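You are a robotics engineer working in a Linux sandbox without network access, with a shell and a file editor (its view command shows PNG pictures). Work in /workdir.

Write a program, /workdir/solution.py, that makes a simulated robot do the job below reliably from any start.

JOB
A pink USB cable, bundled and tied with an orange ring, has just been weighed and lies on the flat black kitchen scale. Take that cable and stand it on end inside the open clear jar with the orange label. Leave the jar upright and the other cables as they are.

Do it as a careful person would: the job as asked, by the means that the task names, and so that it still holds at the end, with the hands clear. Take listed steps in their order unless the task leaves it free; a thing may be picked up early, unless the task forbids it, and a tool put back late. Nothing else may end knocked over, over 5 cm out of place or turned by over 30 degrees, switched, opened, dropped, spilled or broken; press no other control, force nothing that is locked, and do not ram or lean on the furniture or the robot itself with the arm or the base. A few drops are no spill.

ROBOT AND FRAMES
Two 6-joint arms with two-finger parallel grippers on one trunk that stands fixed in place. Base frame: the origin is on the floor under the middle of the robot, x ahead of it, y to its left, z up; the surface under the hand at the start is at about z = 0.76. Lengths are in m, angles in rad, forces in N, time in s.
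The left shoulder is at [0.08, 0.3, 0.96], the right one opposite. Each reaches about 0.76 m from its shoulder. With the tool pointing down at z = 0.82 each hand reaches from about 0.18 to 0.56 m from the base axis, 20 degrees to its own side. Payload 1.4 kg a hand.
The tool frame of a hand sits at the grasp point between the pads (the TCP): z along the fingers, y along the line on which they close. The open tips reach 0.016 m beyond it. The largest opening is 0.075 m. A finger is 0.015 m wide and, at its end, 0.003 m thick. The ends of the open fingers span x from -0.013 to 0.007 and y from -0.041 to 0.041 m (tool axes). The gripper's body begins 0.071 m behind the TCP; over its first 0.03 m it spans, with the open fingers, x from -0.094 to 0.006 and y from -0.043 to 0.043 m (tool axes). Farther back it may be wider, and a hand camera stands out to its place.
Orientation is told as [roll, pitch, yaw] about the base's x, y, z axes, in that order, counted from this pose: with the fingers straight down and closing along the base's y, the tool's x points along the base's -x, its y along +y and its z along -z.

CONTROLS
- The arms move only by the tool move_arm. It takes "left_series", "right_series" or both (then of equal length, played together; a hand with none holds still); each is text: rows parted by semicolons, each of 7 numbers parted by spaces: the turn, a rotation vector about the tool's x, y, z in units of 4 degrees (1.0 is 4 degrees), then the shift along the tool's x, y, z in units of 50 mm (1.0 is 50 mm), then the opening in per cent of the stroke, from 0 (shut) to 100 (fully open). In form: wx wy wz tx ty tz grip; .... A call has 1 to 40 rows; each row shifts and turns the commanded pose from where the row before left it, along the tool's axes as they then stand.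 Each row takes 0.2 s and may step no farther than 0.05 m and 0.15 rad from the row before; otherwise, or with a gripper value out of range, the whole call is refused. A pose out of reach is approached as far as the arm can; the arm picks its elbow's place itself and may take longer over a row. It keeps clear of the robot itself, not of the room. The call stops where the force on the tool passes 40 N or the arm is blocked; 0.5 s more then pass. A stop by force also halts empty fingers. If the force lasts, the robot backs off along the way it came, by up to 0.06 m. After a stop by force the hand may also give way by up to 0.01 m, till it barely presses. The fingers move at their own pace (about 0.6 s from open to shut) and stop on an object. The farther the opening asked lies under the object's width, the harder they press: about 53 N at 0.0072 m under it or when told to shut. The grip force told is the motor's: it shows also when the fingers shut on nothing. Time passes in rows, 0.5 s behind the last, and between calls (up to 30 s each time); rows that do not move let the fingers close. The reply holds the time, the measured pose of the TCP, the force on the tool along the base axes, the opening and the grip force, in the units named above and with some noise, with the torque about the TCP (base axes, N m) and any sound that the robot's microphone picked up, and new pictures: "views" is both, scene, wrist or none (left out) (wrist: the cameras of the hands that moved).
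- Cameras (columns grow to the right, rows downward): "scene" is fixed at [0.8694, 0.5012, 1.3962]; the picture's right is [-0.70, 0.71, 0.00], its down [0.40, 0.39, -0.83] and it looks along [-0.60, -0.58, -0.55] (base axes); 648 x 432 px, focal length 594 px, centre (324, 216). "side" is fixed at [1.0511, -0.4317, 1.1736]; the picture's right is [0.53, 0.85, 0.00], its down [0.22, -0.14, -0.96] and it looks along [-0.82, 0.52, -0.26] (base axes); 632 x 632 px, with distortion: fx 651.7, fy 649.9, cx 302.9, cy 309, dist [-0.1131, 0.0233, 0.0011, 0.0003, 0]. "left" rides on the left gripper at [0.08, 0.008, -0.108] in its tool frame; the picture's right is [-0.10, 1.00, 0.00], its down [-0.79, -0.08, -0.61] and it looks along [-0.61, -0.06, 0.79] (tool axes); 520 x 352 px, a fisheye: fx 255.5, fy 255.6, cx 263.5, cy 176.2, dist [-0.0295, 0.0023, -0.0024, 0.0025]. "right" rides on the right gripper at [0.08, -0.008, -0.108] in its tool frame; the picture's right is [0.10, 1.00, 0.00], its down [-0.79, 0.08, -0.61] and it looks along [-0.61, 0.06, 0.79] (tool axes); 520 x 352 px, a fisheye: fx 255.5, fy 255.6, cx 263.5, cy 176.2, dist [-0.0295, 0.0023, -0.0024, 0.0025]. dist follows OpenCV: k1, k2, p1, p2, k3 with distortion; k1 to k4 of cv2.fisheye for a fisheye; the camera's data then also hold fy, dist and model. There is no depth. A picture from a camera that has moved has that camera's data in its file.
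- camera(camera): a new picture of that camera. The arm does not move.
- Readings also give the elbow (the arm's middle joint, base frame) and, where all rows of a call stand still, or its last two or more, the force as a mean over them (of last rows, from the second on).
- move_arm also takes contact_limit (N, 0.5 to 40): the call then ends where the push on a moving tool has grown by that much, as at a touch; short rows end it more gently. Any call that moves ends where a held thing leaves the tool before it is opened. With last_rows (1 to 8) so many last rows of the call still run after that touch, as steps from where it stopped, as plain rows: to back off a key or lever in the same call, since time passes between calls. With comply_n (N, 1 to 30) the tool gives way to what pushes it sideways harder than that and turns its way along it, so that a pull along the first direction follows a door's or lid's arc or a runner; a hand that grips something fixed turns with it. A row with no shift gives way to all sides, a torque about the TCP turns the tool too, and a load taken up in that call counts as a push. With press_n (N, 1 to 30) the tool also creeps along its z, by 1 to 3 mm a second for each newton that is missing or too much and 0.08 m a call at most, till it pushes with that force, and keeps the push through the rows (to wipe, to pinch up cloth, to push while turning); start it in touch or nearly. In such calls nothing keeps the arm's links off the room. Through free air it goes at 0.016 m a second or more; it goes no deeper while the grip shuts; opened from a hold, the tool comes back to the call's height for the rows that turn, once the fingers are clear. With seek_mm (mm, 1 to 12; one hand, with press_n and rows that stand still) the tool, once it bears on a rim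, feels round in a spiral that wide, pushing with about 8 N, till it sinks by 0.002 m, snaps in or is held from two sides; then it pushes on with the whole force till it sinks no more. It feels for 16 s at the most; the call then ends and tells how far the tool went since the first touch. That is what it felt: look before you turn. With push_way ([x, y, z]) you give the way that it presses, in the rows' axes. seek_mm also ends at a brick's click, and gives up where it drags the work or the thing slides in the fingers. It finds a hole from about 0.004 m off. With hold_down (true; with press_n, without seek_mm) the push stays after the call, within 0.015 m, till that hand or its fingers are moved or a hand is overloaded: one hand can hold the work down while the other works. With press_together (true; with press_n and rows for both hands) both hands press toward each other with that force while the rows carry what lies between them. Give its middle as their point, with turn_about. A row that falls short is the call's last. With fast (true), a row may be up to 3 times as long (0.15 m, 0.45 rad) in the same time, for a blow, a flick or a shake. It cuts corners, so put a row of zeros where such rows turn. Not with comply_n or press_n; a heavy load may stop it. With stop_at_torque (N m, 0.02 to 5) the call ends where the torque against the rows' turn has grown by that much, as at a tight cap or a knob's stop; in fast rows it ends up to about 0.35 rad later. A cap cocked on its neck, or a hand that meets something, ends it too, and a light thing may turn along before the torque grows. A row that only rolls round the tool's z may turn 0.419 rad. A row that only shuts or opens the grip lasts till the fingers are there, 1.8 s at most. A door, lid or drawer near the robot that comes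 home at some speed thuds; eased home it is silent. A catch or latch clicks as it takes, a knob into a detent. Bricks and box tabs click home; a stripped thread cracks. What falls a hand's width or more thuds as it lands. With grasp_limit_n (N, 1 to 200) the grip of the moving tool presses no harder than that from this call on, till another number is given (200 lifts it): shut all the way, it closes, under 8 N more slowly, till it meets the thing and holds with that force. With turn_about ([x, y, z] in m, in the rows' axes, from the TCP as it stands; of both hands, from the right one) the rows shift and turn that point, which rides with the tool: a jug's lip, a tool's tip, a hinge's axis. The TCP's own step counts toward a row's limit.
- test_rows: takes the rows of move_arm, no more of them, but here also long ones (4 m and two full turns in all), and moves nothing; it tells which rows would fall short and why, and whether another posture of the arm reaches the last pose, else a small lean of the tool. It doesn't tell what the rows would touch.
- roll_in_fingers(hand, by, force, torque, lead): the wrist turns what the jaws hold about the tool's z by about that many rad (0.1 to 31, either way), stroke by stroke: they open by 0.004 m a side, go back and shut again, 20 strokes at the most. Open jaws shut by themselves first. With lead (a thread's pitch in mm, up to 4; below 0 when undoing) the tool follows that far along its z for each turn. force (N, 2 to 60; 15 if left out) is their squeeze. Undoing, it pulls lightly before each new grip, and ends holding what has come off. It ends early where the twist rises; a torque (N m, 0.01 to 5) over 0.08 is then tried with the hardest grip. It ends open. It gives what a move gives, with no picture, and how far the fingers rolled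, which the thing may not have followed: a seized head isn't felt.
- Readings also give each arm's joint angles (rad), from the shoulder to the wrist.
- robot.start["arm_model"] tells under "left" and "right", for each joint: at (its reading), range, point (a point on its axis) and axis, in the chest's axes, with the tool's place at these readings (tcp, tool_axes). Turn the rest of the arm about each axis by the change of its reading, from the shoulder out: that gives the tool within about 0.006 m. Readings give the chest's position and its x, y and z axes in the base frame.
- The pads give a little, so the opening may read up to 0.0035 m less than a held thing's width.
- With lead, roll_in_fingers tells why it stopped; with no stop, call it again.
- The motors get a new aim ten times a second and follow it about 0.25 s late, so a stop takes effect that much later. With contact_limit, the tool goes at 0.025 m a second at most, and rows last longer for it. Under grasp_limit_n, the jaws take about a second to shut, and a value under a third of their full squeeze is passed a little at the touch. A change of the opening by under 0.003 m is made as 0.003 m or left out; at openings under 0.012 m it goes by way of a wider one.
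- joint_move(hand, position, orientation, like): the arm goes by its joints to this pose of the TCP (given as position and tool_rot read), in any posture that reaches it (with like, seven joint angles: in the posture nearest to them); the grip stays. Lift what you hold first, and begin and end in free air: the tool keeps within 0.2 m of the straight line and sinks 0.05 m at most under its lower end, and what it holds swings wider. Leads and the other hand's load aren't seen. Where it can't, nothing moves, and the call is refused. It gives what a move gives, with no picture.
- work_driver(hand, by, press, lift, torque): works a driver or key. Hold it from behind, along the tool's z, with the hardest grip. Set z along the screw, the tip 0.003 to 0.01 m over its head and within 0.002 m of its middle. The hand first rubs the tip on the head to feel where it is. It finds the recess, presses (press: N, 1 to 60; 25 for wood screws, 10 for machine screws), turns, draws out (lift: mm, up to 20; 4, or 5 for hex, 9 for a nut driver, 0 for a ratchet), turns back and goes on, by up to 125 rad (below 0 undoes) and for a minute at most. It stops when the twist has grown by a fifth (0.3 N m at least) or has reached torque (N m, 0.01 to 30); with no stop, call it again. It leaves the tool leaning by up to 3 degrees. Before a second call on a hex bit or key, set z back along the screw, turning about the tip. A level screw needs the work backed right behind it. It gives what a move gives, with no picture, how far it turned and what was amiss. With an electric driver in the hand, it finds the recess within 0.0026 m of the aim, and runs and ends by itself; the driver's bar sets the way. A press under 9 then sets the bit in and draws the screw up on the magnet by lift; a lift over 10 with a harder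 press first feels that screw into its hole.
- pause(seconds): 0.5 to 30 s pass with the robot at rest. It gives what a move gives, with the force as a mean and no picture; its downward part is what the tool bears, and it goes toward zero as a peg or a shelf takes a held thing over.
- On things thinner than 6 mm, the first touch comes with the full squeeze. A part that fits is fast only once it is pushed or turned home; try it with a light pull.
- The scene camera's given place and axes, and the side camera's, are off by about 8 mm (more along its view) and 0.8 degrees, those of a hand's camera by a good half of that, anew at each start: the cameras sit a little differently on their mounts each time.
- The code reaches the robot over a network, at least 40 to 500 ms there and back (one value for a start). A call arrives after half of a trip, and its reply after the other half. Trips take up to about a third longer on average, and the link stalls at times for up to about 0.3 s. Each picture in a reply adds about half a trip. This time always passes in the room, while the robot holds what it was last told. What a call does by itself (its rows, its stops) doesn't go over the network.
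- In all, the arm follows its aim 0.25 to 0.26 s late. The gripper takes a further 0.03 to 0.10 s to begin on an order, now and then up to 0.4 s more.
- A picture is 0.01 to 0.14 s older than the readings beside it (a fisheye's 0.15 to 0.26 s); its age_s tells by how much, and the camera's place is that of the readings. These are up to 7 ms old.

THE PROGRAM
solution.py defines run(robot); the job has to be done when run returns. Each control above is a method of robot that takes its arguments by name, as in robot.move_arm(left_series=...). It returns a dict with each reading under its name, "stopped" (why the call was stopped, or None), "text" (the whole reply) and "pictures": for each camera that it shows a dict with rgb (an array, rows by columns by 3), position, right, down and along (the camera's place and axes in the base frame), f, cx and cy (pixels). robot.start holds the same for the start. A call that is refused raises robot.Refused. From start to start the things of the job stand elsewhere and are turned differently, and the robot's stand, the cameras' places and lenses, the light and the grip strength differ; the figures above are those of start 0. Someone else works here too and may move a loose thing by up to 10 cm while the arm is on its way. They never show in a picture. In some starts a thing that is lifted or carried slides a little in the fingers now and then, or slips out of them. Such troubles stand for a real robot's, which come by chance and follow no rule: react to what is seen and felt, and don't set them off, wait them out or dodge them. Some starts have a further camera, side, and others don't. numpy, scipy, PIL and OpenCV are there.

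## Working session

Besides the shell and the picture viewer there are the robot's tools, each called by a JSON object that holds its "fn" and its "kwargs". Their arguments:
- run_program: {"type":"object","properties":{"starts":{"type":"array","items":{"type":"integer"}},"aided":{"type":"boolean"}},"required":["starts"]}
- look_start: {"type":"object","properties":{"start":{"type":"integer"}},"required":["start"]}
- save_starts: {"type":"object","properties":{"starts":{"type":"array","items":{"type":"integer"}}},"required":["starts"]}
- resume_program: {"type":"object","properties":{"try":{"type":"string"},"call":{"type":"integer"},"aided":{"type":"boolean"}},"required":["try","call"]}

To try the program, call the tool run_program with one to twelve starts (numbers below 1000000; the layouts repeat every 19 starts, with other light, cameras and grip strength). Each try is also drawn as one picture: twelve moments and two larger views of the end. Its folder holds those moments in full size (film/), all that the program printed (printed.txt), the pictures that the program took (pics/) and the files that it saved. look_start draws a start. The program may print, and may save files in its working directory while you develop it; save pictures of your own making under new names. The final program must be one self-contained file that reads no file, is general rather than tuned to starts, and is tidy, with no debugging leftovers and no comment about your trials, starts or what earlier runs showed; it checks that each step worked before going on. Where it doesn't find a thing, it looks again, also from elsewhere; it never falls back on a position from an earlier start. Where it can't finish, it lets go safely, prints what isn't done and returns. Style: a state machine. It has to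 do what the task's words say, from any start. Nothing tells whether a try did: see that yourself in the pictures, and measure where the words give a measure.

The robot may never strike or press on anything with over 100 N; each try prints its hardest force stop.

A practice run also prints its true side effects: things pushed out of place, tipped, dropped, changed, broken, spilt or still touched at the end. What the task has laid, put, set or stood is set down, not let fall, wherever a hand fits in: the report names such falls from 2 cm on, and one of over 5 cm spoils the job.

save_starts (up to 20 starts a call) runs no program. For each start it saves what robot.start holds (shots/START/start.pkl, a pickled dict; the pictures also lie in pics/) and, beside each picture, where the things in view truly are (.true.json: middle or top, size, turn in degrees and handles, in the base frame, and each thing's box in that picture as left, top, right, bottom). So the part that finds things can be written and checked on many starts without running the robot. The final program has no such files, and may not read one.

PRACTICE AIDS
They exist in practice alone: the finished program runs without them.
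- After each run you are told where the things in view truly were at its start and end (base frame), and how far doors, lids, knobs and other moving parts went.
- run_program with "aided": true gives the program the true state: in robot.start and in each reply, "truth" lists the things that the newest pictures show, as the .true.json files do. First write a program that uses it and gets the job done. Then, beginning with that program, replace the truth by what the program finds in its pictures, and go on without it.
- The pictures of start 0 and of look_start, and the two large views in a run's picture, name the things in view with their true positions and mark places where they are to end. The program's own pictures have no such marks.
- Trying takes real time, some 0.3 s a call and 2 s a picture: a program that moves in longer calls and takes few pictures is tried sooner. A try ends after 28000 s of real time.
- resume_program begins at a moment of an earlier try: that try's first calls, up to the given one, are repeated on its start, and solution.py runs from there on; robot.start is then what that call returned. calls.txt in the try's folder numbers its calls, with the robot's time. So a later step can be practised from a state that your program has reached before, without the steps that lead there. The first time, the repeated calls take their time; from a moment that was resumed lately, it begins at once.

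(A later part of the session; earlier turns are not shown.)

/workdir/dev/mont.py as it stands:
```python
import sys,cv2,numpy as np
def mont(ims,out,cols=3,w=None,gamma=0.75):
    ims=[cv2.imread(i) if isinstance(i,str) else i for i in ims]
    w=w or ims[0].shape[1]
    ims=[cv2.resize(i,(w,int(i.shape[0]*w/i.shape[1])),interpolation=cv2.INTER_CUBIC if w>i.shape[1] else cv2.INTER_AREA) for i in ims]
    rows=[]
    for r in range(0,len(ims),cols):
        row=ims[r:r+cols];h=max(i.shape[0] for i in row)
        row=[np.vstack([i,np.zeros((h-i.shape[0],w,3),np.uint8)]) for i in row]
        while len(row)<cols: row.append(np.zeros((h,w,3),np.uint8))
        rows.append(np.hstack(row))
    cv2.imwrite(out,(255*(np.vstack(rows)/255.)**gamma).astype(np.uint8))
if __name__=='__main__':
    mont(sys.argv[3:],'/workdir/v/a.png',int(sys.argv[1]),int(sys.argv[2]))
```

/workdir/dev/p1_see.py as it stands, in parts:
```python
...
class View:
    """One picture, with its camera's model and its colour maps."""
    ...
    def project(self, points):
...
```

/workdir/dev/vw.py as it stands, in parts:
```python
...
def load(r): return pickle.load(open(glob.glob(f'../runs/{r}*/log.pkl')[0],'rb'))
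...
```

```bash
cd /workdir/dev && cat p2_arm.py
```

```text
# ---------------------------------------------------------------- the arms

class Setback(Exception):
    """A step did not come out as planned."""


def pitched(heading, pitch):
    """The tool's axes when it points toward a heading, pitched up from straight down."""
    return turn(z=heading) @ turn(y=np.pi - pitch)


class Arm:
    """One arm: its readings, its kinematics and its moves.

    Every move is told as a step from the measured pose, so that the next one
    makes up for what the soft joints left over.
    """

    def __init__(self, robot, side, readings):
        self.robot, self.side, self.readings = robot, side, readings
        model = robot.start["arm_model"][side]
        chest = pose_of(robot.start["chest position"], np.transpose(robot.start["chest axes"]))
        self.joints = np.linalg.norm(model["axis"], axis=1) > 0.5
        self.zero = np.array(model["at"])[self.joints]
        self.points = carry(chest, np.array(model["point"])[self.joints])
        self.axes = unit(np.array(model["axis"])[self.joints]) @ chest[:3, :3].T
        self.tool = chest @ frame(model["tcp"], model["tool_axes"][0], model["tool_axes"][2])
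        self.low, self.high = np.array(model["range"])[self.joints].T
        upper_arm, forearm = unit(np.diff(self.points[1:4], axis=0))
        self.low[2] = self.zero[2] - np.arccos(upper_arm @ forearm) + LEAST_ELBOW_BEND
        self.opening = self.gap
        self.held = None        # the cable's pose in the tool frame
        self.trail = []         # poses by which to back out of a tight spot, innermost last

    @property
    def pose(self):
        turned = Rotation.from_euler("xyz", self.readings[f"{self.side}_tool_rot"]).as_matrix()
        return pose_of(self.readings[f"{self.side}_position"], turned * [-1, 1, -1])

    @property
    def angles(self):
        return np.array(self.readings[f"{self.side}_joint angles"])[self.joints]

    @property
    def gap(self):
        return self.readings[f"{self.side}_finger_gap"]

    def heading(self, point):
        x, y = point[:2] - self.points[0, :2]
        return np.arctan2(y, x)

    def lookout(self, ahead, inward, heading, pitch):
        """A pose from which the hand's camera overlooks the table."""
        way = -np.sign(self.points[0, 1])
        return nudged(pitched(way * heading, pitch), (ahead, self.points[0, 1] + way * inward, LOOKOUT_Z))

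    def forward(self, angles):
        """For each row of angles: the tool's pose, a point on each joint's axis, and the axes."""
        pose = np.tile(np.eye(4), (len(angles), 1, 1))
        points, axes = [], []
        for point, axis, angle in zip(self.points, self.axes, (angles - self.zero).T):
            points.append(carry(pose, [point])[:, 0])
            axes.append(pose[:, :3, :3] @ axis)
            step = np.tile(np.eye(4), (len(angles), 1, 1))
            step[:, :3, :3] = Rotation.from_rotvec(angle[:, None] * axis).as_matrix()
            step[:, :3, 3] = point - step[:, :3, :3] @ point
            pose = pose @ step
        return pose @ self.tool, np.stack(points, 1), np.stack(axes, 1)

    def solve(self, poses):
        """Joint angles for each pose, and their room to the nearest limit (negative: out of reach)."""
        poses = np.reshape(poses, (-1, 4, 4))
        angles = np.tile((self.low + self.high) / 2, (len(poses), 1))
        for _ in range(30):
            tool, points, axes = self.forward(angles)
            error = np.hstack([poses[:, :3, 3] - tool[:, :3, 3], 0.2 * rotation_between(tool, poses)])
            effect = np.dstack([np.cross(axes, tool[:, None, :3, 3] - points), 0.2 * axes])
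            step = np.linalg.solve(effect @ effect.swapaxes(1, 2) + 3e-4 * np.eye(6), effect @ error[..., None])[..., 0]
            step *= 0.5 / np.maximum(np.abs(step).max(1, keepdims=True), 0.5)
            angles = np.clip(angles + step, self.low, self.high)
        miss = np.linalg.norm(error, axis=1)
        return angles, np.where(miss < 0.001, np.minimum(angles - self.low, self.high - angles).min(1), -10 * miss)

    def within_reach(self, pose, pivot):
        """The pose, pitched outward about a point by as little as brings it within reach."""
        across = pitched(self.heading(pivot), 0.0)[:3, 1]
        poses = np.array([pivoted(pose, pivot, -across * extra) for extra in np.arange(0, 31, 2) * DEG])
        return poses[np.argmax(np.minimum(self.solve(poses)[1], JOINT_ROOM))]

    def spheres(self, angles, held=None):
        """Spheres (x, y, z, radius) round the forearm, the hand and what it holds, for each row of angles."""
        tool, points, _ = self.forward(np.reshape(angles, (-1, 6)))
        hand = HAND_SPHERES
        if held is not None:
            cable = carry(held, np.outer(np.linspace(-0.042, 0.042, 4), [1, 0, 0]))
            hand = np.vstack([hand, np.column_stack([cable, np.full(4, CABLE_BREADTH / 2)])])
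        forearm = np.linspace(points[:, 2], points[:, 3], FOREARM_SPHERES - 1, axis=1)
        centres = np.hstack([forearm, points[:, 4:5], carry(tool, hand[:, :3])])
        radii = np.r_[np.full(FOREARM_SPHERES, 0.045), hand[:, 3]]
        return np.dstack([centres, np.broadcast_to(radii, centres.shape[:2])])

    def play(self, rows, **options):
        """Run rows of rotation vector and shift, with the opening last asked for."""
        rows = np.column_stack([rows / np.repeat([4 * DEG, 0.05], 3),
                                np.full(len(rows), min(100 * self.opening / FULL_OPENING, 100))])
        for part in np.array_split(rows, -(-len(rows) // 40)):
            series = "; ".join(" ".join(f"{value:.5f}" for value in row) for row in part)
            self.readings.update(self.robot.move_arm(**{f"{self.side}_series": series}, views="none", **options))
            if self.readings["stopped"]:
                raise Setback(f"the {self.side} arm was stopped: {self.readings['stopped']}")
        if self.held is not None and self.gap < EMPTY_GAP:
            raise Setback(f"the cable has slipped out of the {self.side} hand")

    def follow(self, poses):
        """Move through close-set poses, of which the first is the present one."""
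        steps = np.linalg.inv(poses[:-1]) @ poses[1:]
        rows = np.hstack([Rotation.from_matrix(steps[:, :3, :3]).as_rotvec(), steps[:, :3, 3]])
        self.play(np.vstack([rows, np.zeros(6)]))

    def sweep(self, path):
        """Move along a path of joint angles."""
        poses = self.forward(path)[0]
        effort = np.maximum(np.linalg.norm(np.diff(poses[:, :3, 3], axis=0), axis=1) / 0.03,
                            np.linalg.norm(rotation_between(poses[:-1], poses[1:]), axis=1) / 0.1)
        progress = np.r_[0, np.cumsum(effort + 1e-6)]
        marks = np.linspace(0, progress[-1], int(progress[-1]) + 2)
        self.follow(self.forward(np.column_stack([np.interp(marks, progress, joint) for joint in path.T]))[0])

    def glide(self, goal, tolerance=0.004, stride=0.015):
        """Move straight to a pose, then make up for the lag."""
        if self.solve(goal)[1][0] < -0.03:
            raise Setback(f"a pose is out of the {self.side} arm's reach")
        for attempt in range(4):
            start = self.pose
            offset, rotation = goal[:3, 3] - start[:3, 3], rotation_between(start, goal)
            if attempt and np.linalg.norm(offset) < tolerance:
                return
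            count = int(max(np.linalg.norm(offset) / stride, np.linalg.norm(rotation) / 0.08)) + 2
            self.follow(np.array([nudged(pivoted(start, start[:3, 3], part * rotation), part * offset)
                                  for part in np.linspace(0, 1, count)]))
        if np.linalg.norm(goal[:3, 3] - self.pose[:3, 3]) > tolerance + 0.012:
            raise Setback(f"the {self.side} hand does not get where it is sent")

    def feel_down(self, depth):
        """Sink gently by about this depth; tells whether the hand came to rest on something before."""
        goal = self.pose[2, 3] - depth
        while self.pose[2, 3] > goal:
            before = self.pose
            count = int(np.clip((before[2, 3] - goal) / CREEP_PER_ROW, 4, 12))
            self.play(np.zeros((count, 6)), press_n=1, push_way=(-before[2, :3]).tolist())
            if before[2, 3] - self.pose[2, 3] < 0.0015:
                return True
        return False

    def ease_off(self):
        """Take the push off what the hand rests on."""
        self.follow(np.array([self.pose, nudged(self.pose, 0.004 * UP)]))

    def grip(self, opening):
        self.opening = opening
        if opening > 0:
            self.held = None
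        self.play(np.zeros((3, 6)))

    def back_out(self):
        while self.trail:
            self.glide(self.trail.pop(), tolerance=0.012)


# ---------------------------------------------------------------- keeping clear

def room_to_jar(spheres, jar):
    beside = np.linalg.norm(spheres[..., :2] - jar[:2, 3], axis=-1) - JAR_RADIUS
    above = spheres[..., 2] - jar[2, 3]
    outside = np.hypot(np.maximum(beside, 0), np.maximum(above, 0))
    return (outside + np.minimum(np.maximum(beside, above), 0) - spheres[..., 3]).min(-1)


def room_to_table(spheres):
    """Room to the low things on the table, and to the tall ones beyond the work area."""
    return (np.minimum(spheres[..., 2] - SCALE_Z, WORK_AREA[1, 0] + 0.05 - spheres[..., 0]) - spheres[..., 3]).min(-1)


def room_between(first, second):
    distances = np.linalg.norm(first[:, :, None, :3] - second[:, None, :, :3], axis=-1)
    return (distances - first[:, :, None, 3] - second[:, None, :, 3]).min((1, 2))


def shortfall(value, wanted):
    return np.maximum(wanted - value, 0)


def plan_swing(arm, goal, other, jar):
    """A short arc of joint angles to a pose that keeps clear of the jar, the table and the other arm."""
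    (end,), (room,) = arm.solve(goal)
    if room < -0.05:
        raise Setback(f"a pose is out of the {arm.side} arm's reach")
    bows = np.random.default_rng(0).normal(size=(160, 6)) * np.linspace(0, 0.6, 160)[:, None]
    part = np.linspace(0, 1, 30)[:, None]
    paths = np.clip(arm.angles + part * (end - arm.angles) + 4 * part * (1 - part) * bows[:, None],
                    np.minimum(arm.low, arm.angles), np.maximum(arm.high, arm.angles))
    spheres = arm.spheres(paths, arm.held)
    rooms = np.minimum(room_to_table(spheres), room_between(spheres, other.spheres(other.angles, other.held)))
    if jar is not None:
        rooms = np.minimum(rooms, room_to_jar(spheres, jar))
    rooms = rooms.reshape(len(paths), -1)
    lengths = np.linalg.norm(np.diff(paths, axis=1), axis=2).sum(1)
    best = np.argmin(lengths + 60 * shortfall(rooms, SWING_ROOM).max(1) + 120 * shortfall(rooms, SWING_ROOM).mean(1))
    if rooms[best].min() < min(rooms[best, 0], rooms[best, -1], 0.01) - 0.005:
        raise Setback(f"the {arm.side} arm finds no clear way")
    return paths[best]


# ---------------------------------------------------------------- choosing grips

def waist_grip(tilt, roll):
    """The cable's pose in a hand that holds it by the ring, leaning back by tilt and sideways by roll."""
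    return shift(PAD_MIDDLE, 0, TIP_LENGTH - CABLE_THICKNESS / 2) @ turn(y=-tilt) @ turn(x=np.pi + roll)


def end_grip(pitch):
    """The cable's pose in a hand that pinches its first end flat: it hangs upright at this pitch."""
    along = np.array([np.sin(pitch), 0, np.cos(pitch)])
    return frame(along * (CABLE_LENGTH / 2 - END_GRIP_DEPTH), along, (0, 1, 0))


def hover_pose(arm, grasp):
    heading = arm.heading(grasp[:3, 3])
    return nudged(grasp, (-0.02 * np.cos(heading), -0.02 * np.sin(heading), HOVER_HEIGHT))


def hanging_pose(arm, held, jar, foot_height, back=0.0):
    """The pose that hangs the cable over the jar's middle, or back from it, its foot this high over the rim."""
    pitch = np.clip(np.arctan2(held[0, 0], held[2, 0]), HANGING_PITCHES[0] - 10 * DEG, HANGING_PITCHES[-1])
    heading = arm.heading(jar[:3, 3])
    ahead = FINGER_OFFSET * (pitch - HANGING_PITCHES[0]) - back
    pose = nudged(pitched(heading, pitch), jar[:3, 3] + (ahead * np.cos(heading), ahead * np.sin(heading), 0))
    foot = carry(pose @ held, [[CABLE_LENGTH / 2, 0, 0]])[0]
    rise = (jar[2, 3] + foot_height - foot[2]) * UP
    pivot = foot if foot_height > 0 else np.r_[foot[:2], min(foot[2] - foot_height, pose[2, 3])]
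    return arm.within_reach(nudged(pose, rise), pivot + rise)


def can_place(arm, held, jar):
    """Whether the arm can stand the cable on the jar's floor, holding it so."""
    if carry(held, [[CABLE_LENGTH / 2, 0, 0]])[0] @ held[:3, 0] < LEAST_FREE_LENGTH:
        return False
    pose = hanging_pose(arm, held, jar, -JAR_DEPTH)
    return (pose @ held)[2, 0] < -np.cos(GREATEST_LEAN) and arm.solve(pose)[1][0] > 0


def taking_grip(arm, jar):
    """The end grip with which this arm can place the cable, if it can at all."""
    grips = [end_grip(pitch) for pitch in HANGING_PITCHES]
    return next((grip for grip in grips if can_place(arm, grip, jar)), grips[0])


def choose_waist_grip(arm, cable, jar):
    """The cost of the best way for an arm to grip a lying cable by its ring, and that grip."""
    leans = grid(np.array([12, 22, 3, 32, -8]) * DEG, np.array([0, -5, 5, -10, 10, -16, 16, -22, 22]) * DEG)
    grips = np.array([waist_grip(*lean) for lean in leans])
    grasps = cable @ np.linalg.inv(grips)
    angles, room = arm.solve(grasps)
    room = np.minimum(room, arm.solve([nudged(grasp, 0.04 * UP) for grasp in grasps])[1])
    hover_room = arm.solve([hover_pose(arm, grasp) for grasp in grasps])[1]
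    clear = room_to_jar(arm.spheres(angles), jar)
    costs = (np.abs(leans[:, 0] - 12 * DEG) + 2 * np.abs(leans[:, 1]) + 0.05 * np.abs(angles - arm.angles).sum(1)
             + 3 * shortfall(room, 18 * DEG) + 30 * shortfall(clear, SWING_ROOM))
    costs[(np.minimum(room, hover_room) <= 0) | (clear < -0.005)] = np.inf
    return costs.min(), grips[costs.argmin()]


def choose_pick(arms, cable, jar):
    """The arm and the waist grip for a lying cable, and the cable's pose with its x toward the hand's camera."""
    options = []
    for arm, other in (arms, arms[::-1]):
        extra_hand_over = not can_place(other, taking_grip(other, jar), jar)
        for lying in (cable, cable @ turn(z=np.pi)):
            cost, grip = choose_waist_grip(arm, lying, jar)
            options.append((cost + extra_hand_over, arm, grip, lying))
    cost, *choice = min(options, key=lambda option: option[0])
    if not np.isfinite(cost):
        raise Setback("no hand can get at the cable")
    return choice


def choose_meeting(giver, taker, grip, spot, jar):
    """The giver's pose for the hand-over near a spot, and the taker's pose in the cable's frame.

    The taker gets the free end.  Both arms should be far from their limits and
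    clear of everything, and the taker's camera should not face the lamps.
    """
    random = np.random.default_rng(0)
    options = []
    for flip in (turn(z=np.pi), turn(y=np.pi)):
        taking = flip @ np.linalg.inv(grip)
        places = np.tile(spot, (700, 1))
        turns = Rotation.from_quat(random.normal(size=(700, 4)))
        for spread in (1.0, 0.6, 0.3, 0.15):
            cables = np.tile(np.eye(4), (len(places), 1, 1))
            cables[:, :3, 3], cables[:, :3, :3] = places, turns.as_matrix()
            gives, takes = cables @ np.linalg.inv(giver.held), cables @ taking
            costs = np.linalg.norm((places - spot) / MEETING_LEEWAY, axis=1) ** 2
            costs += 2 * shortfall(-takes[:, 2, :3] @ CAMERA_WAY, 0.4)
            bodies = []
            for arm, poses in ((giver, gives), (taker, takes), (taker, takes @ shift(z=-TAKING_STANDOFFS[0]))):
                angles, room = arm.solve(poses)
                spheres = arm.spheres(angles, giver.held if arm is giver else None)
                clear = np.minimum(room_to_jar(spheres, jar), room_to_table(spheres))
                costs += (8 * shortfall(room, 25 * DEG) + 100 * shortfall(clear, SWING_ROOM + 0.01)
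                          + 0.1 * np.abs(angles - arm.angles).sum(1) + 10 * ((room < 0) | (clear < 0)))
                bodies.append(spheres)
            for one, other in (bodies[:2], bodies[1::-1]):
                costs += 100 * shortfall(room_between(one[:, :FOREARM_SPHERES], other), SWING_ROOM)
            elite = np.repeat(np.argsort(costs)[:10], 25)
            best = costs[elite[0]], gives[elite[0]], taking
            noise = spread * random.normal(size=(len(elite), 6)) * (np.arange(len(elite)) % 25 > 0)[:, None]
            places, turns = places[elite] + 0.03 * noise[:, :3], Rotation.from_rotvec(0.25 * noise[:, 3:]) * turns[elite]
        options.append(best)
    cost, *choice = min(options, key=lambda option: option[0])
    if cost > 10:
        raise Setback("the hands find no place to meet")
    return choice
```

```bash
cd /workdir/dev && cat p3_job.py; cat p9_log.py
```

```text
# ---------------------------------------------------------------- the job

class State(Enum):
    SURVEY = auto()
    REACH = auto()
    GRASP = auto()
    PRESENT = auto()
    TAKE_OVER = auto()
    CARRY = auto()
    LOWER = auto()
    RELEASE = auto()
    VERIFY = auto()
    RECOVER = auto()
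    GIVE_UP = auto()
    DONE = auto()


class Job:
    """The state machine: each state is a method that returns the next state."""

    def __init__(self, robot):
        self.robot = robot
        readings = dict(robot.start)
        self.arms = [Arm(robot, side, readings) for side in ("left", "right")]
        self.fixed_cameras = [name for name in ("scene", "side") if name in robot.start["pictures"]]
        self.jar = None         # the jar's pose
        self.cable = None       # the cable's pose where it last lay
        self.active = None      # the arm that has the cable or is fetching it
        self.grip = None        # the cable's pose, as planned, in the hand that is to take it
        self.taking = None      # the taker's pose in the cable's frame
        self.setbacks = 0
        for arm in self.arms:
            arm.trail.append(nudged(arm.pose, (-0.03, 0.0, JAR_HEIGHT - 0.02)))

    def run(self):
        state = State.SURVEY
        for _ in range(MOST_STEPS):
            if state in (State.DONE, State.GIVE_UP):
                break
            try:
                state = getattr(self, state.name.lower())()
            except (Setback, self.robot.Refused) as setback:
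                print(f"{state.name}: {setback}")
                self.setbacks += 1
                state = State.RECOVER if self.setbacks <= MOST_SETBACKS else State.GIVE_UP
        self.finish(state is State.DONE)

    # ---- helpers

    @property
    def other(self):
        return self.arms[self.active is self.arms[0]]

    def view(self, camera):
        return View(self.robot.camera(camera=camera)["pictures"][camera])

    def swing(self, arm, goal):
        arm.sweep(plan_swing(arm, goal, self.arms[arm is self.arms[0]], self.jar))

    def stand_by(self, arm, lookout=LOOKOUTS[0]):
        arm.back_out()
        if np.abs(arm.lookout(*lookout) - arm.pose).max() > 0.04:
            self.swing(arm, arm.lookout(*lookout))

    @staticmethod
    def jar_anywhere(view):
        return find_jar(view, np.r_[WORK_AREA.mean(0), TABLE_Z + JAR_HEIGHT], np.ptp(WORK_AREA, axis=0) / 2)

    def follow_jar(self):
        """Note the jar's place anew if the room's cameras show that it has been moved."""
        for camera in self.fixed_cameras:
            found = self.jar_anywhere(self.view(camera))
            if found:
                if np.linalg.norm(found[0][:2, 3] - self.jar[:2, 3]) > 0.03:
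                    self.jar = pose_of((*found[0][:2, 3], TABLE_Z + JAR_HEIGHT))
                return

    def sight_jar(self, view, span):
        """Fix the jar's place in the active hand's own view; tells how far off it was."""
        found = find_jar(view, self.jar[:3, 3], (span, span))
        if not found:
            raise Setback("the hand's camera does not show the jar")
        before, self.jar = self.jar, pose_of(found[0][:3, 3])
        return np.linalg.norm(self.jar[:2, 3] - before[:2, 3])

    def sight_lying_cable(self, view):
        seen = sight_cable(view, self.cable, (0.02, 6 * DEG))
        if seen is None:
            raise Setback("the cable is not under the hand")
        self.cable = frame(seen[:3, 3], seen[:3, 0] * [1, 1, 0], UP)
        if self.active.solve(self.cable @ np.linalg.inv(self.grip))[1][0] < JOINT_ROOM:
            self.grip = choose_waist_grip(self.active, self.cable, self.jar)[1]
        return self.cable @ np.linalg.inv(self.grip)

    def sight_held_cable(self, view):
        """Note how the cable sits in the active hand now: it may have slid."""
        arm = self.active
        pinched_flat = abs(arm.held[1, 2]) > 0.7
        seen = sight_cable(view, arm.pose @ arm.held, (0.005, 8 * DEG), arm.pose[:3, 3] if pinched_flat else None)
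        if seen is not None:
            arm.held = np.linalg.inv(arm.pose) @ seen

    def next_with_cable(self):
        return State.CARRY if can_place(self.active, self.active.held, self.jar) else State.PRESENT

    # ---- states

    def survey(self):
        """Find the jar and the cable with all cameras, from other places if need be."""
        for arm in self.arms:
            arm.back_out()
        for lookout in LOOKOUTS:
            for arm in self.arms:
                self.stand_by(arm, lookout)
            views = [self.view(camera) for camera in self.fixed_cameras + [arm.side for arm in self.arms]]
            jars = [(view, found) for view in views if (found := self.jar_anywhere(view))]
            if not jars:
                continue
            self.jar = pose_of((*agreed([found for _, found in jars])[:2, 3], TABLE_Z + JAR_HEIGHT))
            middle, span = np.r_[WORK_AREA.mean(0), SCALE_Z + CABLE_THICKNESS / 2], np.ptp(WORK_AREA, axis=0) / 2
            cable = agreed([found for view in views for found in lying_cables(view, middle, span, 0.003)])
            if cable is not None:
                self.cable = cable
                return State.REACH
            if any(standing_share(view, found[0]) > STANDING_SHARE for view, found in jars):
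                return State.DONE
        print("The cable or the jar is not to be seen.")
        return State.GIVE_UP

    def reach(self):
        """Hover over the cable and find it in the hand's own camera."""
        for _ in range(4):
            arm, self.grip, self.cable = choose_pick(self.arms, self.cable, self.jar)
            self.active = arm
            self.stand_by(self.other)
            arm.opening = FULL_OPENING
            self.swing(arm, hover_pose(arm, self.cable @ np.linalg.inv(self.grip)))
            view = self.view(arm.side)
            expected = self.cable
            self.cable = agreed(lying_cables(view, expected[:3, 3], (0.13, 0.13), 0.002))
            if self.cable is None:
                self.cable = expected
                raise Setback("the cable is not under the hand")
            self.sight_lying_cable(view)
            if np.linalg.norm(self.cable[:2, 3] - expected[:2, 3]) < 0.035 and abs(self.cable[:3, 0] @ expected[:3, 0]) > 0.96:
                self.follow_jar()
                picker, self.grip, self.cable = choose_pick(self.arms, self.cable, self.jar)
                if picker is arm and self.cable[:3, 0] @ expected[:3, 0] > 0:
                    return State.GRASP
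        raise Setback("the hand does not settle over the cable")

    def grasp(self):
        """Set the finger tips down beside the ring, shut them and lift."""
        arm = self.active
        goal = self.cable @ np.linalg.inv(self.grip)
        arm.trail = [hover_pose(arm, goal)]
        arm.opening = 0.055
        arm.glide(nudged(goal, 0.035 * UP))
        goal = self.sight_lying_cable(self.view(arm.side))
        arm.glide(nudged(goal, 0.017 * UP), tolerance=0.003)
        for _ in range(3):
            if not arm.feel_down(0.04):
                raise Setback("there is nothing under the finger tips")
            goal = self.sight_lying_cable(self.view(arm.side))
            miss = goal[:3, 3] - arm.pose[:3, 3]
            if np.linalg.norm(miss[:2]) < 0.008 and miss[2] > -0.012:
                break
            arm.glide(nudged(arm.pose, 0.012 * UP), tolerance=0.006)
            arm.glide(nudged(goal, (0.012 - miss[2]) * UP), tolerance=0.003)
        else:
            raise Setback("the finger tips do not get beside the ring")
        arm.ease_off()
        arm.grip(0.034)
        arm.feel_down(0.008)
        arm.ease_off()
        held = np.linalg.inv(arm.pose) @ self.cable
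        arm.grip(0.0)
        if not WAIST_GAP[0] < arm.gap < WAIST_GAP[1]:
            arm.grip(0.055)
            raise Setback("the fingers did not shut on the cable's waist")
        arm.held = shift(y=-held[1, 3]) @ held
        arm.back_out()
        return State.PRESENT

    def present(self):
        """Hold the cable's free end out to the other hand, low over the table."""
        giver, taker = self.active, self.other
        self.stand_by(taker)
        self.follow_jar()
        self.grip = taking_grip(taker, self.jar)
        spot = np.array([self.cable[0, 3] - 0.03, 0.7 * self.cable[1, 3], MEETING_Z])
        giving, self.taking = choose_meeting(giver, taker, self.grip, spot, self.jar)
        self.swing(giver, giving)
        self.sight_held_cable(self.view(giver.side))
        taker.opening = 0.065
        self.swing(taker, giver.pose @ giver.held @ self.taking @ shift(z=-TAKING_STANDOFFS[0]))
        return State.TAKE_OVER

    def take_over(self):
        """Guide the other hand onto the cable's end by its own camera, and pass the cable on."""
        giver, taker = self.active, self.other
        cable = giver.pose @ giver.held
        taker.trail = [taker.pose]
        for standoff, slack in zip(TAKING_STANDOFFS, TAKING_SLACKS):
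            taker.glide(cable @ self.taking @ shift(z=-standoff))
            cable = sight_cable(self.view(taker.side), cable, slack)
            if cable is None:
                raise Setback("the taking hand does not see the cable")
        taker.glide(cable @ self.taking, tolerance=0.003)
        held = np.linalg.inv(taker.pose) @ cable @ self.taking @ self.grip
        taker.grip(0.0)
        if not FLAT_GAP[0] < taker.gap < FLAT_GAP[1]:
            taker.grip(0.065)
            raise Setback("the fingers did not shut on the cable's end")
        taker.held, taker.trail = frame(held[:3, 3] * [1, 0, 1], held[:3, 0] * [1, 0, 1], (0, 1, 0)), []
        self.active = taker
        giver.trail = [giver.pose @ shift(z=-0.06)]
        giver.grip(0.055)
        self.stand_by(giver)
        self.sight_held_cable(self.view(taker.side))
        return self.next_with_cable()

    def carry(self):
        """Hang the cable over the jar's mouth."""
        arm = self.active
        self.stand_by(self.other)
        self.follow_jar()
        self.swing(arm, hanging_pose(arm, arm.held, self.jar, 0.04, back=0.045))
        view = self.view(arm.side)
        self.sight_held_cable(view)
        self.sight_jar(view, 0.13)
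        for _ in range(3):
            if not can_place(arm, arm.held, self.jar):
                return State.PRESENT
            arm.glide(hanging_pose(arm, arm.held, self.jar, 0.025, back=0.01), tolerance=0.006)
            view = self.view(arm.side)
            self.sight_held_cable(view)
            if self.sight_jar(view, 0.04) < 0.012:
                return State.LOWER
        raise Setback("the cable does not settle over the jar")

    def lower(self):
        """Let the cable down through the mouth until it stands on the floor."""
        arm = self.active
        arm.glide(hanging_pose(arm, arm.held, self.jar, 0.018))
        arm.trail = [hanging_pose(arm, arm.held, self.jar, 0.035)]
        if arm.feel_down(0.035):
            raise Setback("the cable meets the jar's rim")
        for height in (-0.06, -0.085):
            arm.glide(hanging_pose(arm, arm.held, self.jar, height), tolerance=0.003)
            self.sight_jar(self.view(arm.side), 0.02)
        arm.trail.append(hanging_pose(arm, arm.held, self.jar, -0.06))
        arm.glide(hanging_pose(arm, arm.held, self.jar, 0.025 - JAR_DEPTH), tolerance=0.003)
        if not arm.feel_down(0.05):
            raise Setback("the cable finds no floor")
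        foot = carry(arm.pose @ arm.held, [[CABLE_LENGTH / 2, 0, 0]])[0]
        if foot[2] - (self.jar[2, 3] - JAR_DEPTH) > 0.018:
            raise Setback("the hand is held up before the cable stands")
        return State.RELEASE

    def release(self):
        arm = self.active
        arm.ease_off()
        arm.grip(arm.gap + 0.01)
        arm.back_out()
        return State.VERIFY

    def verify(self):
        """See that the jar stands upright with the cable in it."""
        arm = self.active
        self.swing(arm, hanging_pose(arm, end_grip(HANGING_PITCHES[0]), self.jar, 0.0, back=0.08))
        view = self.view(arm.side)
        found = find_jar(view, self.jar[:3, 3], (0.04, 0.04))
        return State.DONE if found and standing_share(view, found[0]) > STANDING_SHARE else State.SURVEY

    def recover(self):
        """Back out of tight spots, and go on from what the hands still hold."""
        for arm in sorted(self.arms, key=lambda arm: arm.held is not None):
            if arm.gap < EMPTY_GAP:
                arm.held = None
        for arm in self.arms:
            arm.back_out()
        holders = [arm for arm in self.arms if arm.held is not None]
        if not holders:
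            return State.SURVEY
        self.active = holders[0]
        return self.next_with_cable()

    def lay_back(self, arm):
        """Put the cable down where it lay."""
        pitch = -45 * DEG if abs(arm.held[1, 2]) > 0.7 else -15 * DEG
        above = np.r_[self.cable[:2, 3], SCALE_Z + 0.08]
        poses = np.array([nudged(pitched(heading, pitch), above) for heading in np.arange(0, 360, 15) * DEG])
        angles, room = arm.solve(poses)
        self.swing(arm, poses[np.argmax(np.minimum(room, 5 * room_to_jar(arm.spheres(angles, arm.held), self.jar)))])
        arm.trail = [arm.pose]
        arm.feel_down(0.12)
        arm.grip(0.045)

    def finish(self, done):
        """Leave both hands empty and clear, and say how the job stands."""
        for arm in self.arms:
            try:
                if arm.gap < EMPTY_GAP:
                    arm.held = None
                arm.back_out()
                if arm.held is not None:
                    self.lay_back(arm)
                self.stand_by(arm)
            except (Setback, self.robot.Refused) as setback:
                print(f"The {arm.side} hand is not put away: {setback}")
        print("Done: the cable stands in the jar." if done else "Not done: the cable is not seen standing in the jar.")


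def run(robot):
    Job(robot).run()


# ======== development logging (not part of the final program)
import pickle, time as _time
np.set_printoptions(precision=3, suppress=True, linewidth=200)
import builtins as _b
_F = open('trace.txt', 'w')
def _say(*a): _b.print(*a, file=_F, flush=True)
def print(*a): _say('!!', *a); _b.print(*a)
EXTRA = True
_LOG = []; _S = {'state': '', 'truth': {}, 'job': None}
def _truth(o):
    t = o.get('truth')
    if t:
        t = t['things'] if isinstance(t, dict) else t
        _S['truth'] = {x['name']: x for x in t}
        c, j = _S['truth'].get('pink tied USB cable'), _S['truth'].get('clear cable jar')
        return f"cable {c and (c['centre'], c['yaw'], c['foot_top_z'])} jar {j and (j['centre'], j['tilt'])}"
    return ''
def _mm(v): return np.round(np.asarray(v) * 1000).astype(int)
def _local(view, P):
    a = [a for a in _S['job'].arms if a.side == view.name]
    if not a or P is None: return ''
    H = np.linalg.inv(a[0].pose) @ P
    return f"tool {_mm(H[:3, 3])} ax {H[:3, 0]}"
def _view(self, camera):
    o = self.robot.camera(camera=camera); V = View(o['pictures'][camera]); V.name = camera; V.n = len(_LOG)
    _LOG.append(dict(state=_S['state'], cam=camera, pic=o['pictures'][camera], truth=o.get('truth'), calls=[], poses={a.side: a.pose for a in self.arms}))
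    _say(f"  #{V.n} {camera} {_truth(o)}")
    return V
Job.view = _view
def _wrap(name, fmt):
    f = globals()[name]
    def g(view, *a):
        r = f(view, *a); _LOG[view.n]['calls'].append((name, a, r)); _say(f"     {name}#{view.n}: {fmt(view, a, r)}"); return r
    globals()[name] = g
_wrap('sight_cable', lambda v, a, r: None if r is None else f"{r[:3, 3]} moved {_mm(r[:3, 3] - a[0][:3, 3])} {_local(v, r)}")
_wrap('lying_cables', lambda v, a, r: [(p[:3, 3], round(s, 2)) for p, s in r])
_wrap('find_jar', lambda v, a, r: r and f"{r[0][:3, 3]} up {r[0][:2, 2]} score {r[1]:.2f}")
_wrap('standing_share', lambda v, a, r: round(float(r), 2))
def _state(name):
    f = getattr(Job, name)
    def g(self, *a):
        _S['state'] = name; _S['job'] = self; _say(f"== {name} t={self.arms[0].readings['time']}"); return f(self, *a)
    setattr(Job, name, g)
for _n in 'survey reach grasp present take_over carry lower release verify recover finish'.split(): _state(_n)
def _move(name):
    f = getattr(Arm, name)
    def g(self, *a, **k):
        t0 = self.readings['time']; p0 = self.pose
        try:
            r = f(self, *a, **k); return r
        finally:
            goal = a[0] if name == 'glide' else self.forward(a[0][-1:])[0][0] if name == 'sweep' else None
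            e = f"err {_mm(self.pose[:3, 3] - goal[:3, 3])} {np.degrees(np.linalg.norm(rotation_between(self.pose, goal))):.0f}d" if goal is not None else f"{a} went {_mm(self.pose[:3, 3] - p0[:3, 3])} F {self.readings.get(self.side + '_mean force')}"
            _say(f"   {self.side[0]} {name} {self.readings['time'] - t0:.1f}s {self.pose[:3, 3]} {e} gap {self.gap}" + (f" q {np.round(np.degrees(self.angles)).astype(int)}" if name == 'sweep' else ''))
            if EXTRA and (_S['state'] == 'release' or _S['state'] == 'lower' and name == 'feel_down'): _view(_S['job'], 'side')
    setattr(Arm, name, g)
for _n in 'glide sweep feel_down grip'.split(): _move(_n)
def run(robot):
    try: Job(robot).run()
    finally: pickle.dump(_LOG, open('log.pkl', 'wb'))
```

```bash
cd /workdir/runs && ls && ls 009_start3 009_start3/film 009_start3/pics | head -80 && sed -n '/== carry/,$p' 009_start3/trace.txt; cat ../dev/vw.py
```

```text
002_start0
003_start0
004_start0
007_start0
008_start1
008_start17
008_start2
008_start3
008_start7
008_start9
009_start3
009_start9
009_start3:
calls.txt
film
film.png
log.pkl
pics
printed.txt
solution.py
trace.txt

009_start3/film:
00_0s.png
01_11s.png
02_18s.png
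03_28s.png
04_40s.png
05_53s.png
06_65s.png
07_76s.png
08_83s.png
09_94s.png
10_107s.png
11_116s.png

009_start3/pics:
000_left.json
000_left.png
000_right.json
000_right.png
000_scene.json
000_scene.png
000_side.json
000_side.png
006_scene.json
006_scene.png
007_side.json
007_side.png
008_left.json
008_left.png
009_right.json
009_right.png
012_right.json
012_right.png
013_scene.json
013_scene.png
015_right.json
015_right.png
025_right.json
025_right.png
035_scene.json
035_scene.png
036_side.json
036_side.png
039_right.json
039_right.png
042_left.json
042_left.png
045_left.json
045_left.png
048_left.json
048_left.png
057_left.json
057_left.png
058_scene.json
058_scene.png
060_left.json
060_left.png
063_left.json
063_left.png
069_side.json
069_side.png
071_left.json
071_left.png
075_left.json
075_left.png
080_side.json
080_side.png
083_side.json
083_side.png
087_side.json
== carry t=76.1
  #15 scene cable ([0.443, -0.071, 0.904], 94.0, [0.857, 0.95]) jar ([0.491, 0.106, 0.828], 0)
     find_jar#15: [0.495 0.112 0.886] up [-0.009  0.01 ] score 0.41
   l sweep 4.5s [0.452 0.125 1.036] err [-1 -3  1] 1d gap 0.0126 q [24 24 63 69 90  1]
  #16 left cable ([0.469, 0.109, 0.991], 159.0, [0.932, 1.05]) jar ([0.491, 0.106, 0.828], 0)
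     sight_cable#16: [0.452 0.121 0.995] moved [ 0  0 -1] tool [15 -3 38] ax [ 0.396 -0.035  0.917]
     find_jar#16: [0.474 0.119 0.897] up [ 0.065 -0.013] score 0.64
   l glide 2.0s [0.462 0.124 1.021] err [-1  1  0] 1d gap 0.0126
  #17 left cable ([0.478, 0.109, 0.975], -178.0, [0.916, 1.034]) jar ([0.491, 0.106, 0.828], 0)
     sight_cable#17: [0.461 0.121 0.98 ] moved [0 0 0] tool [15 -3 38] ax [ 0.392 -0.038  0.919]
     find_jar#17: [0.475 0.118 0.898] up [ 0.061 -0.012] score 0.71
== lower t=82.6
   l glide 1.7s [0.473 0.119 1.016] err [0 1 0] 0d gap 0.0126
   l feel_down 5.8s [0.476 0.117 0.975] (0.035,) went [  3  -1 -40] F [5.64, -2.86, 2.59] gap 0.0126
  #18 side cable ([0.493, 0.103, 0.928], -172.0, [0.87, 0.987]) jar ([0.491, 0.106, 0.828], 0)
   l glide 1.9s [0.475 0.118 0.936] err [ 1  0 -1] 0d gap 0.0126
  #19 left cable ([0.491, 0.103, 0.89], -179.0, [0.832, 0.949]) jar ([0.491, 0.106, 0.828], 0)
     find_jar#19: [0.48  0.115 0.899] up [ 0.069 -0.015] score 0.87
   l glide 3.0s [0.477 0.117 0.913] err [-1  1 -1] 0d gap 0.0122
  #20 left cable ([0.494, 0.102, 0.868], 171.0, [0.809, 0.926]) jar ([0.491, 0.106, 0.828], 0)
     find_jar#20: [0.481 0.114 0.899] up [ 0.063 -0.019] score 0.77
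   l glide 1.8s [0.48  0.115 0.893] err [0 0 1] 0d gap 0.0122
   l feel_down 5.1s [0.484 0.113 0.866] (0.05,) went [  4  -2 -27] F [-0.08, -0.09, 2.96] gap 0.0122
  #21 side cable ([0.502, 0.098, 0.821], 162.0, [0.762, 0.881]) jar ([0.491, 0.106, 0.828], 0)
== release t=101.9
   l grip 1.5s [0.483 0.113 0.865] (0.0222,) went [-1  0 -1] F [0.47, -0.32, 1.5] gap 0.0222
  #22 side cable ([0.481, 0.107, 0.818], 156.0, [0.757, 0.878]) jar ([0.49, 0.106, 0.828], 0)
   l glide 3.7s [0.48  0.115 0.939] err [0 0 0] 0d gap 0.0222
  #23 side cable ([0.481, 0.107, 0.818], 156.0, [0.757, 0.878]) jar ([0.49, 0.106, 0.828], 0)
   l glide 2.7s [0.472 0.119 1.042] err [-1  0  9] 2d gap 0.0222
  #24 side cable ([0.481, 0.107, 0.818], 156.0, [0.757, 0.878]) jar ([0.49, 0.106, 0.828], 0)
== verify t=111.3
   l sweep 2.0s [0.41  0.147 0.993] err [ 2  0 -4] 1d gap 0.0222 q [24 11 90 54 90  0]
  #25 left cable ([0.481, 0.107, 0.818], 156.0, [0.757, 0.878]) jar ([0.49, 0.106, 0.828], 0)
     find_jar#25: [0.475 0.118 0.893] up [ 0.071 -0.011] score 0.83
     standing_share#25: 0.96
== finish t=113.3
   l sweep 2.6s [0.372 0.269 1.045] err [ 2 -1  5] 1d gap 0.0222 q [  1 -11 103  55  74 -25]
!! Done: the cable stands in the jar.
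"""vw.py RUN cols n n n ...  : logged pictures with re-run sightings (p = also pink map, f = full frame)"""
import pickle,sys,glob
exec(open('p0_head.py').read()+open('p1_see.py').read())
from mont import mont
np.set_printoptions(precision=3,suppress=True,linewidth=170)
def load(r): return pickle.load(open(glob.glob(f'../runs/{r}*/log.pkl')[0],'rb'))
def mark(im,V,pts,col,r=3):
    for p in V.project(np.asarray(pts)): cv2.circle(im,tuple(int(round(v)) for v in p),r,col,1)
def panel(e,n,flags,rerun=True):
    V=View(e['pic']);im=V.rgb.astype(np.uint8)[:,:,::-1].copy();pk=cv2.cvtColor((V.pink*255).astype(np.uint8),cv2.COLOR_GRAY2BGR);pk[...,0]=np.maximum(pk[...,0],0);pk[...,2]=np.maximum(pk[...,2],(V.orange*255).astype(np.uint8))
    X=[[x,0,0] for x in(-.0585,0,.0585)]
    for name,a,r in e['calls']:
        if name=='sight_cable':
            if 'r' in flags:
                r=sight_cable(V,*a);H=r is not None and e['cam'] in e['poses'] and np.linalg.inv(e['poses'][e['cam']])@r
                print(n,None if r is None else (np.round(H[:3,3]*1000),H[:3,0]))
            mark(im,V,carry(a[0],X),(255,100,0))
            if r is not None: mark(im,V,carry(r,X),(0,255,0),2)
        if name=='find_jar':
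            if 'r' in flags: r=find_jar(V,*a);print(n,r and (r[0][:3,3],r[1]))
            if r: mark(im,V,carry(r[0],np.vstack([circle(*c,24) for c in JAR_NECK+JAR_FLOOR])),(0,255,255),1)
        if name=='lying_cables':
            for P,s in r: mark(im,V,carry(P,X),(0,0,255),4)
    if 'f' not in flags and V.fisheye: im,pk=im[0:290,130:400].copy(),pk[0:290,130:400]
    cv2.putText(im,str(n),(3,15),0,0.5,(0,255,255),1)
    return [im,pk] if 'p' in flags else [im]
if __name__=='__main__':
    flags=sys.argv[1];cols=int(sys.argv[2]);ims=[]
    for x in sys.argv[3:]:
        if x.startswith('r'): L=load(x[1:]);continue
        ims+=panel(L[int(x)],x,flags)
    mont(ims,'/workdir/v/a.png',cols,1600//cols)
```

```bash
cd /workdir/dev && cat > sd.py <<'E'
"""sd.py RUN n n ... : crops of the side pictures round the jar"""
import sys
from vw import *
ims=[]
for x in sys.argv[1:]:
    if x.startswith('r'): L=load(x[1:]);continue
    e=L[int(x)];V=View(e['pic']);t=e['truth'];t=t['things'] if isinstance(t,dict) else t
    j=[k for k in t if k['name']=='clear cable jar'][0]
    u,v=V.project(np.array(j['centre'])+[0,0,0.03]).astype(int)
    im=V.rgb.astype(np.uint8)[max(v-140,0):v+120,max(u-100,0):u+100,::-1].copy()
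    cv2.putText(im,x,(3,15),0,0.5,(0,255,255),1);ims.append(im)
mont(ims,'/workdir/v/a.png',4,400)
E
sed -n '/== lower/,$p' ../runs/009_start9/trace.txt | grep -E "#|feel|grip"; python3 sd.py r009_start3 18 21 22 24
```

```text
   l feel_down 2.7s [0.552 0.041 0.99 ] (0.035,) went [  1  -1 -39] F [8.45, -4.71, 3.47] gap 0.0122
  #17 side cable ([0.568, 0.038, 0.927], -23.0, [0.868, 0.987]) jar ([0.562, 0.04, 0.828], 0)
  #18 left cable ([0.578, 0.032, 0.891], 147.0, [0.832, 0.95]) jar ([0.562, 0.04, 0.828], 0)
     find_jar#18: [0.563 0.033 0.905] up [-0.039  0.024] score 0.86
  #19 left cable ([0.577, 0.032, 0.862], 152.0, [0.803, 0.922]) jar ([0.562, 0.04, 0.828], 0)
     find_jar#19: [0.561 0.032 0.905] up [-0.034  0.027] score 0.89
   l feel_down 5.5s [0.565 0.031 0.883] (0.05,) went [  1  -1 -19] F [4.69, -2.43, 4.46] gap 0.0122
  #20 side cable ([0.574, 0.033, 0.821], 153.0, [0.761, 0.881]) jar ([0.562, 0.04, 0.828], 0)
   l grip 1.8s [0.565 0.032 0.883] (0.0222,) went [0 1 0] F [0.83, -0.2, 0.26] gap 0.0223
  #21 side cable ([0.58, 0.029, 0.821], 151.0, [0.76, 0.882]) jar ([0.562, 0.04, 0.828], 0)
  #22 side cable ([0.58, 0.029, 0.821], 151.0, [0.76, 0.882]) jar ([0.562, 0.04, 0.828], 0)
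  #23 side cable ([0.58, 0.029, 0.821], 151.0, [0.76, 0.882]) jar ([0.562, 0.04, 0.828], 0)
  #24 left cable ([0.58, 0.029, 0.821], 151.0, [0.76, 0.882]) jar ([0.562, 0.04, 0.828], 0)
     find_jar#24: [0.566 0.032 0.906] up [-0.031  0.018] score 0.85
     standing_share#24: 0.95
```

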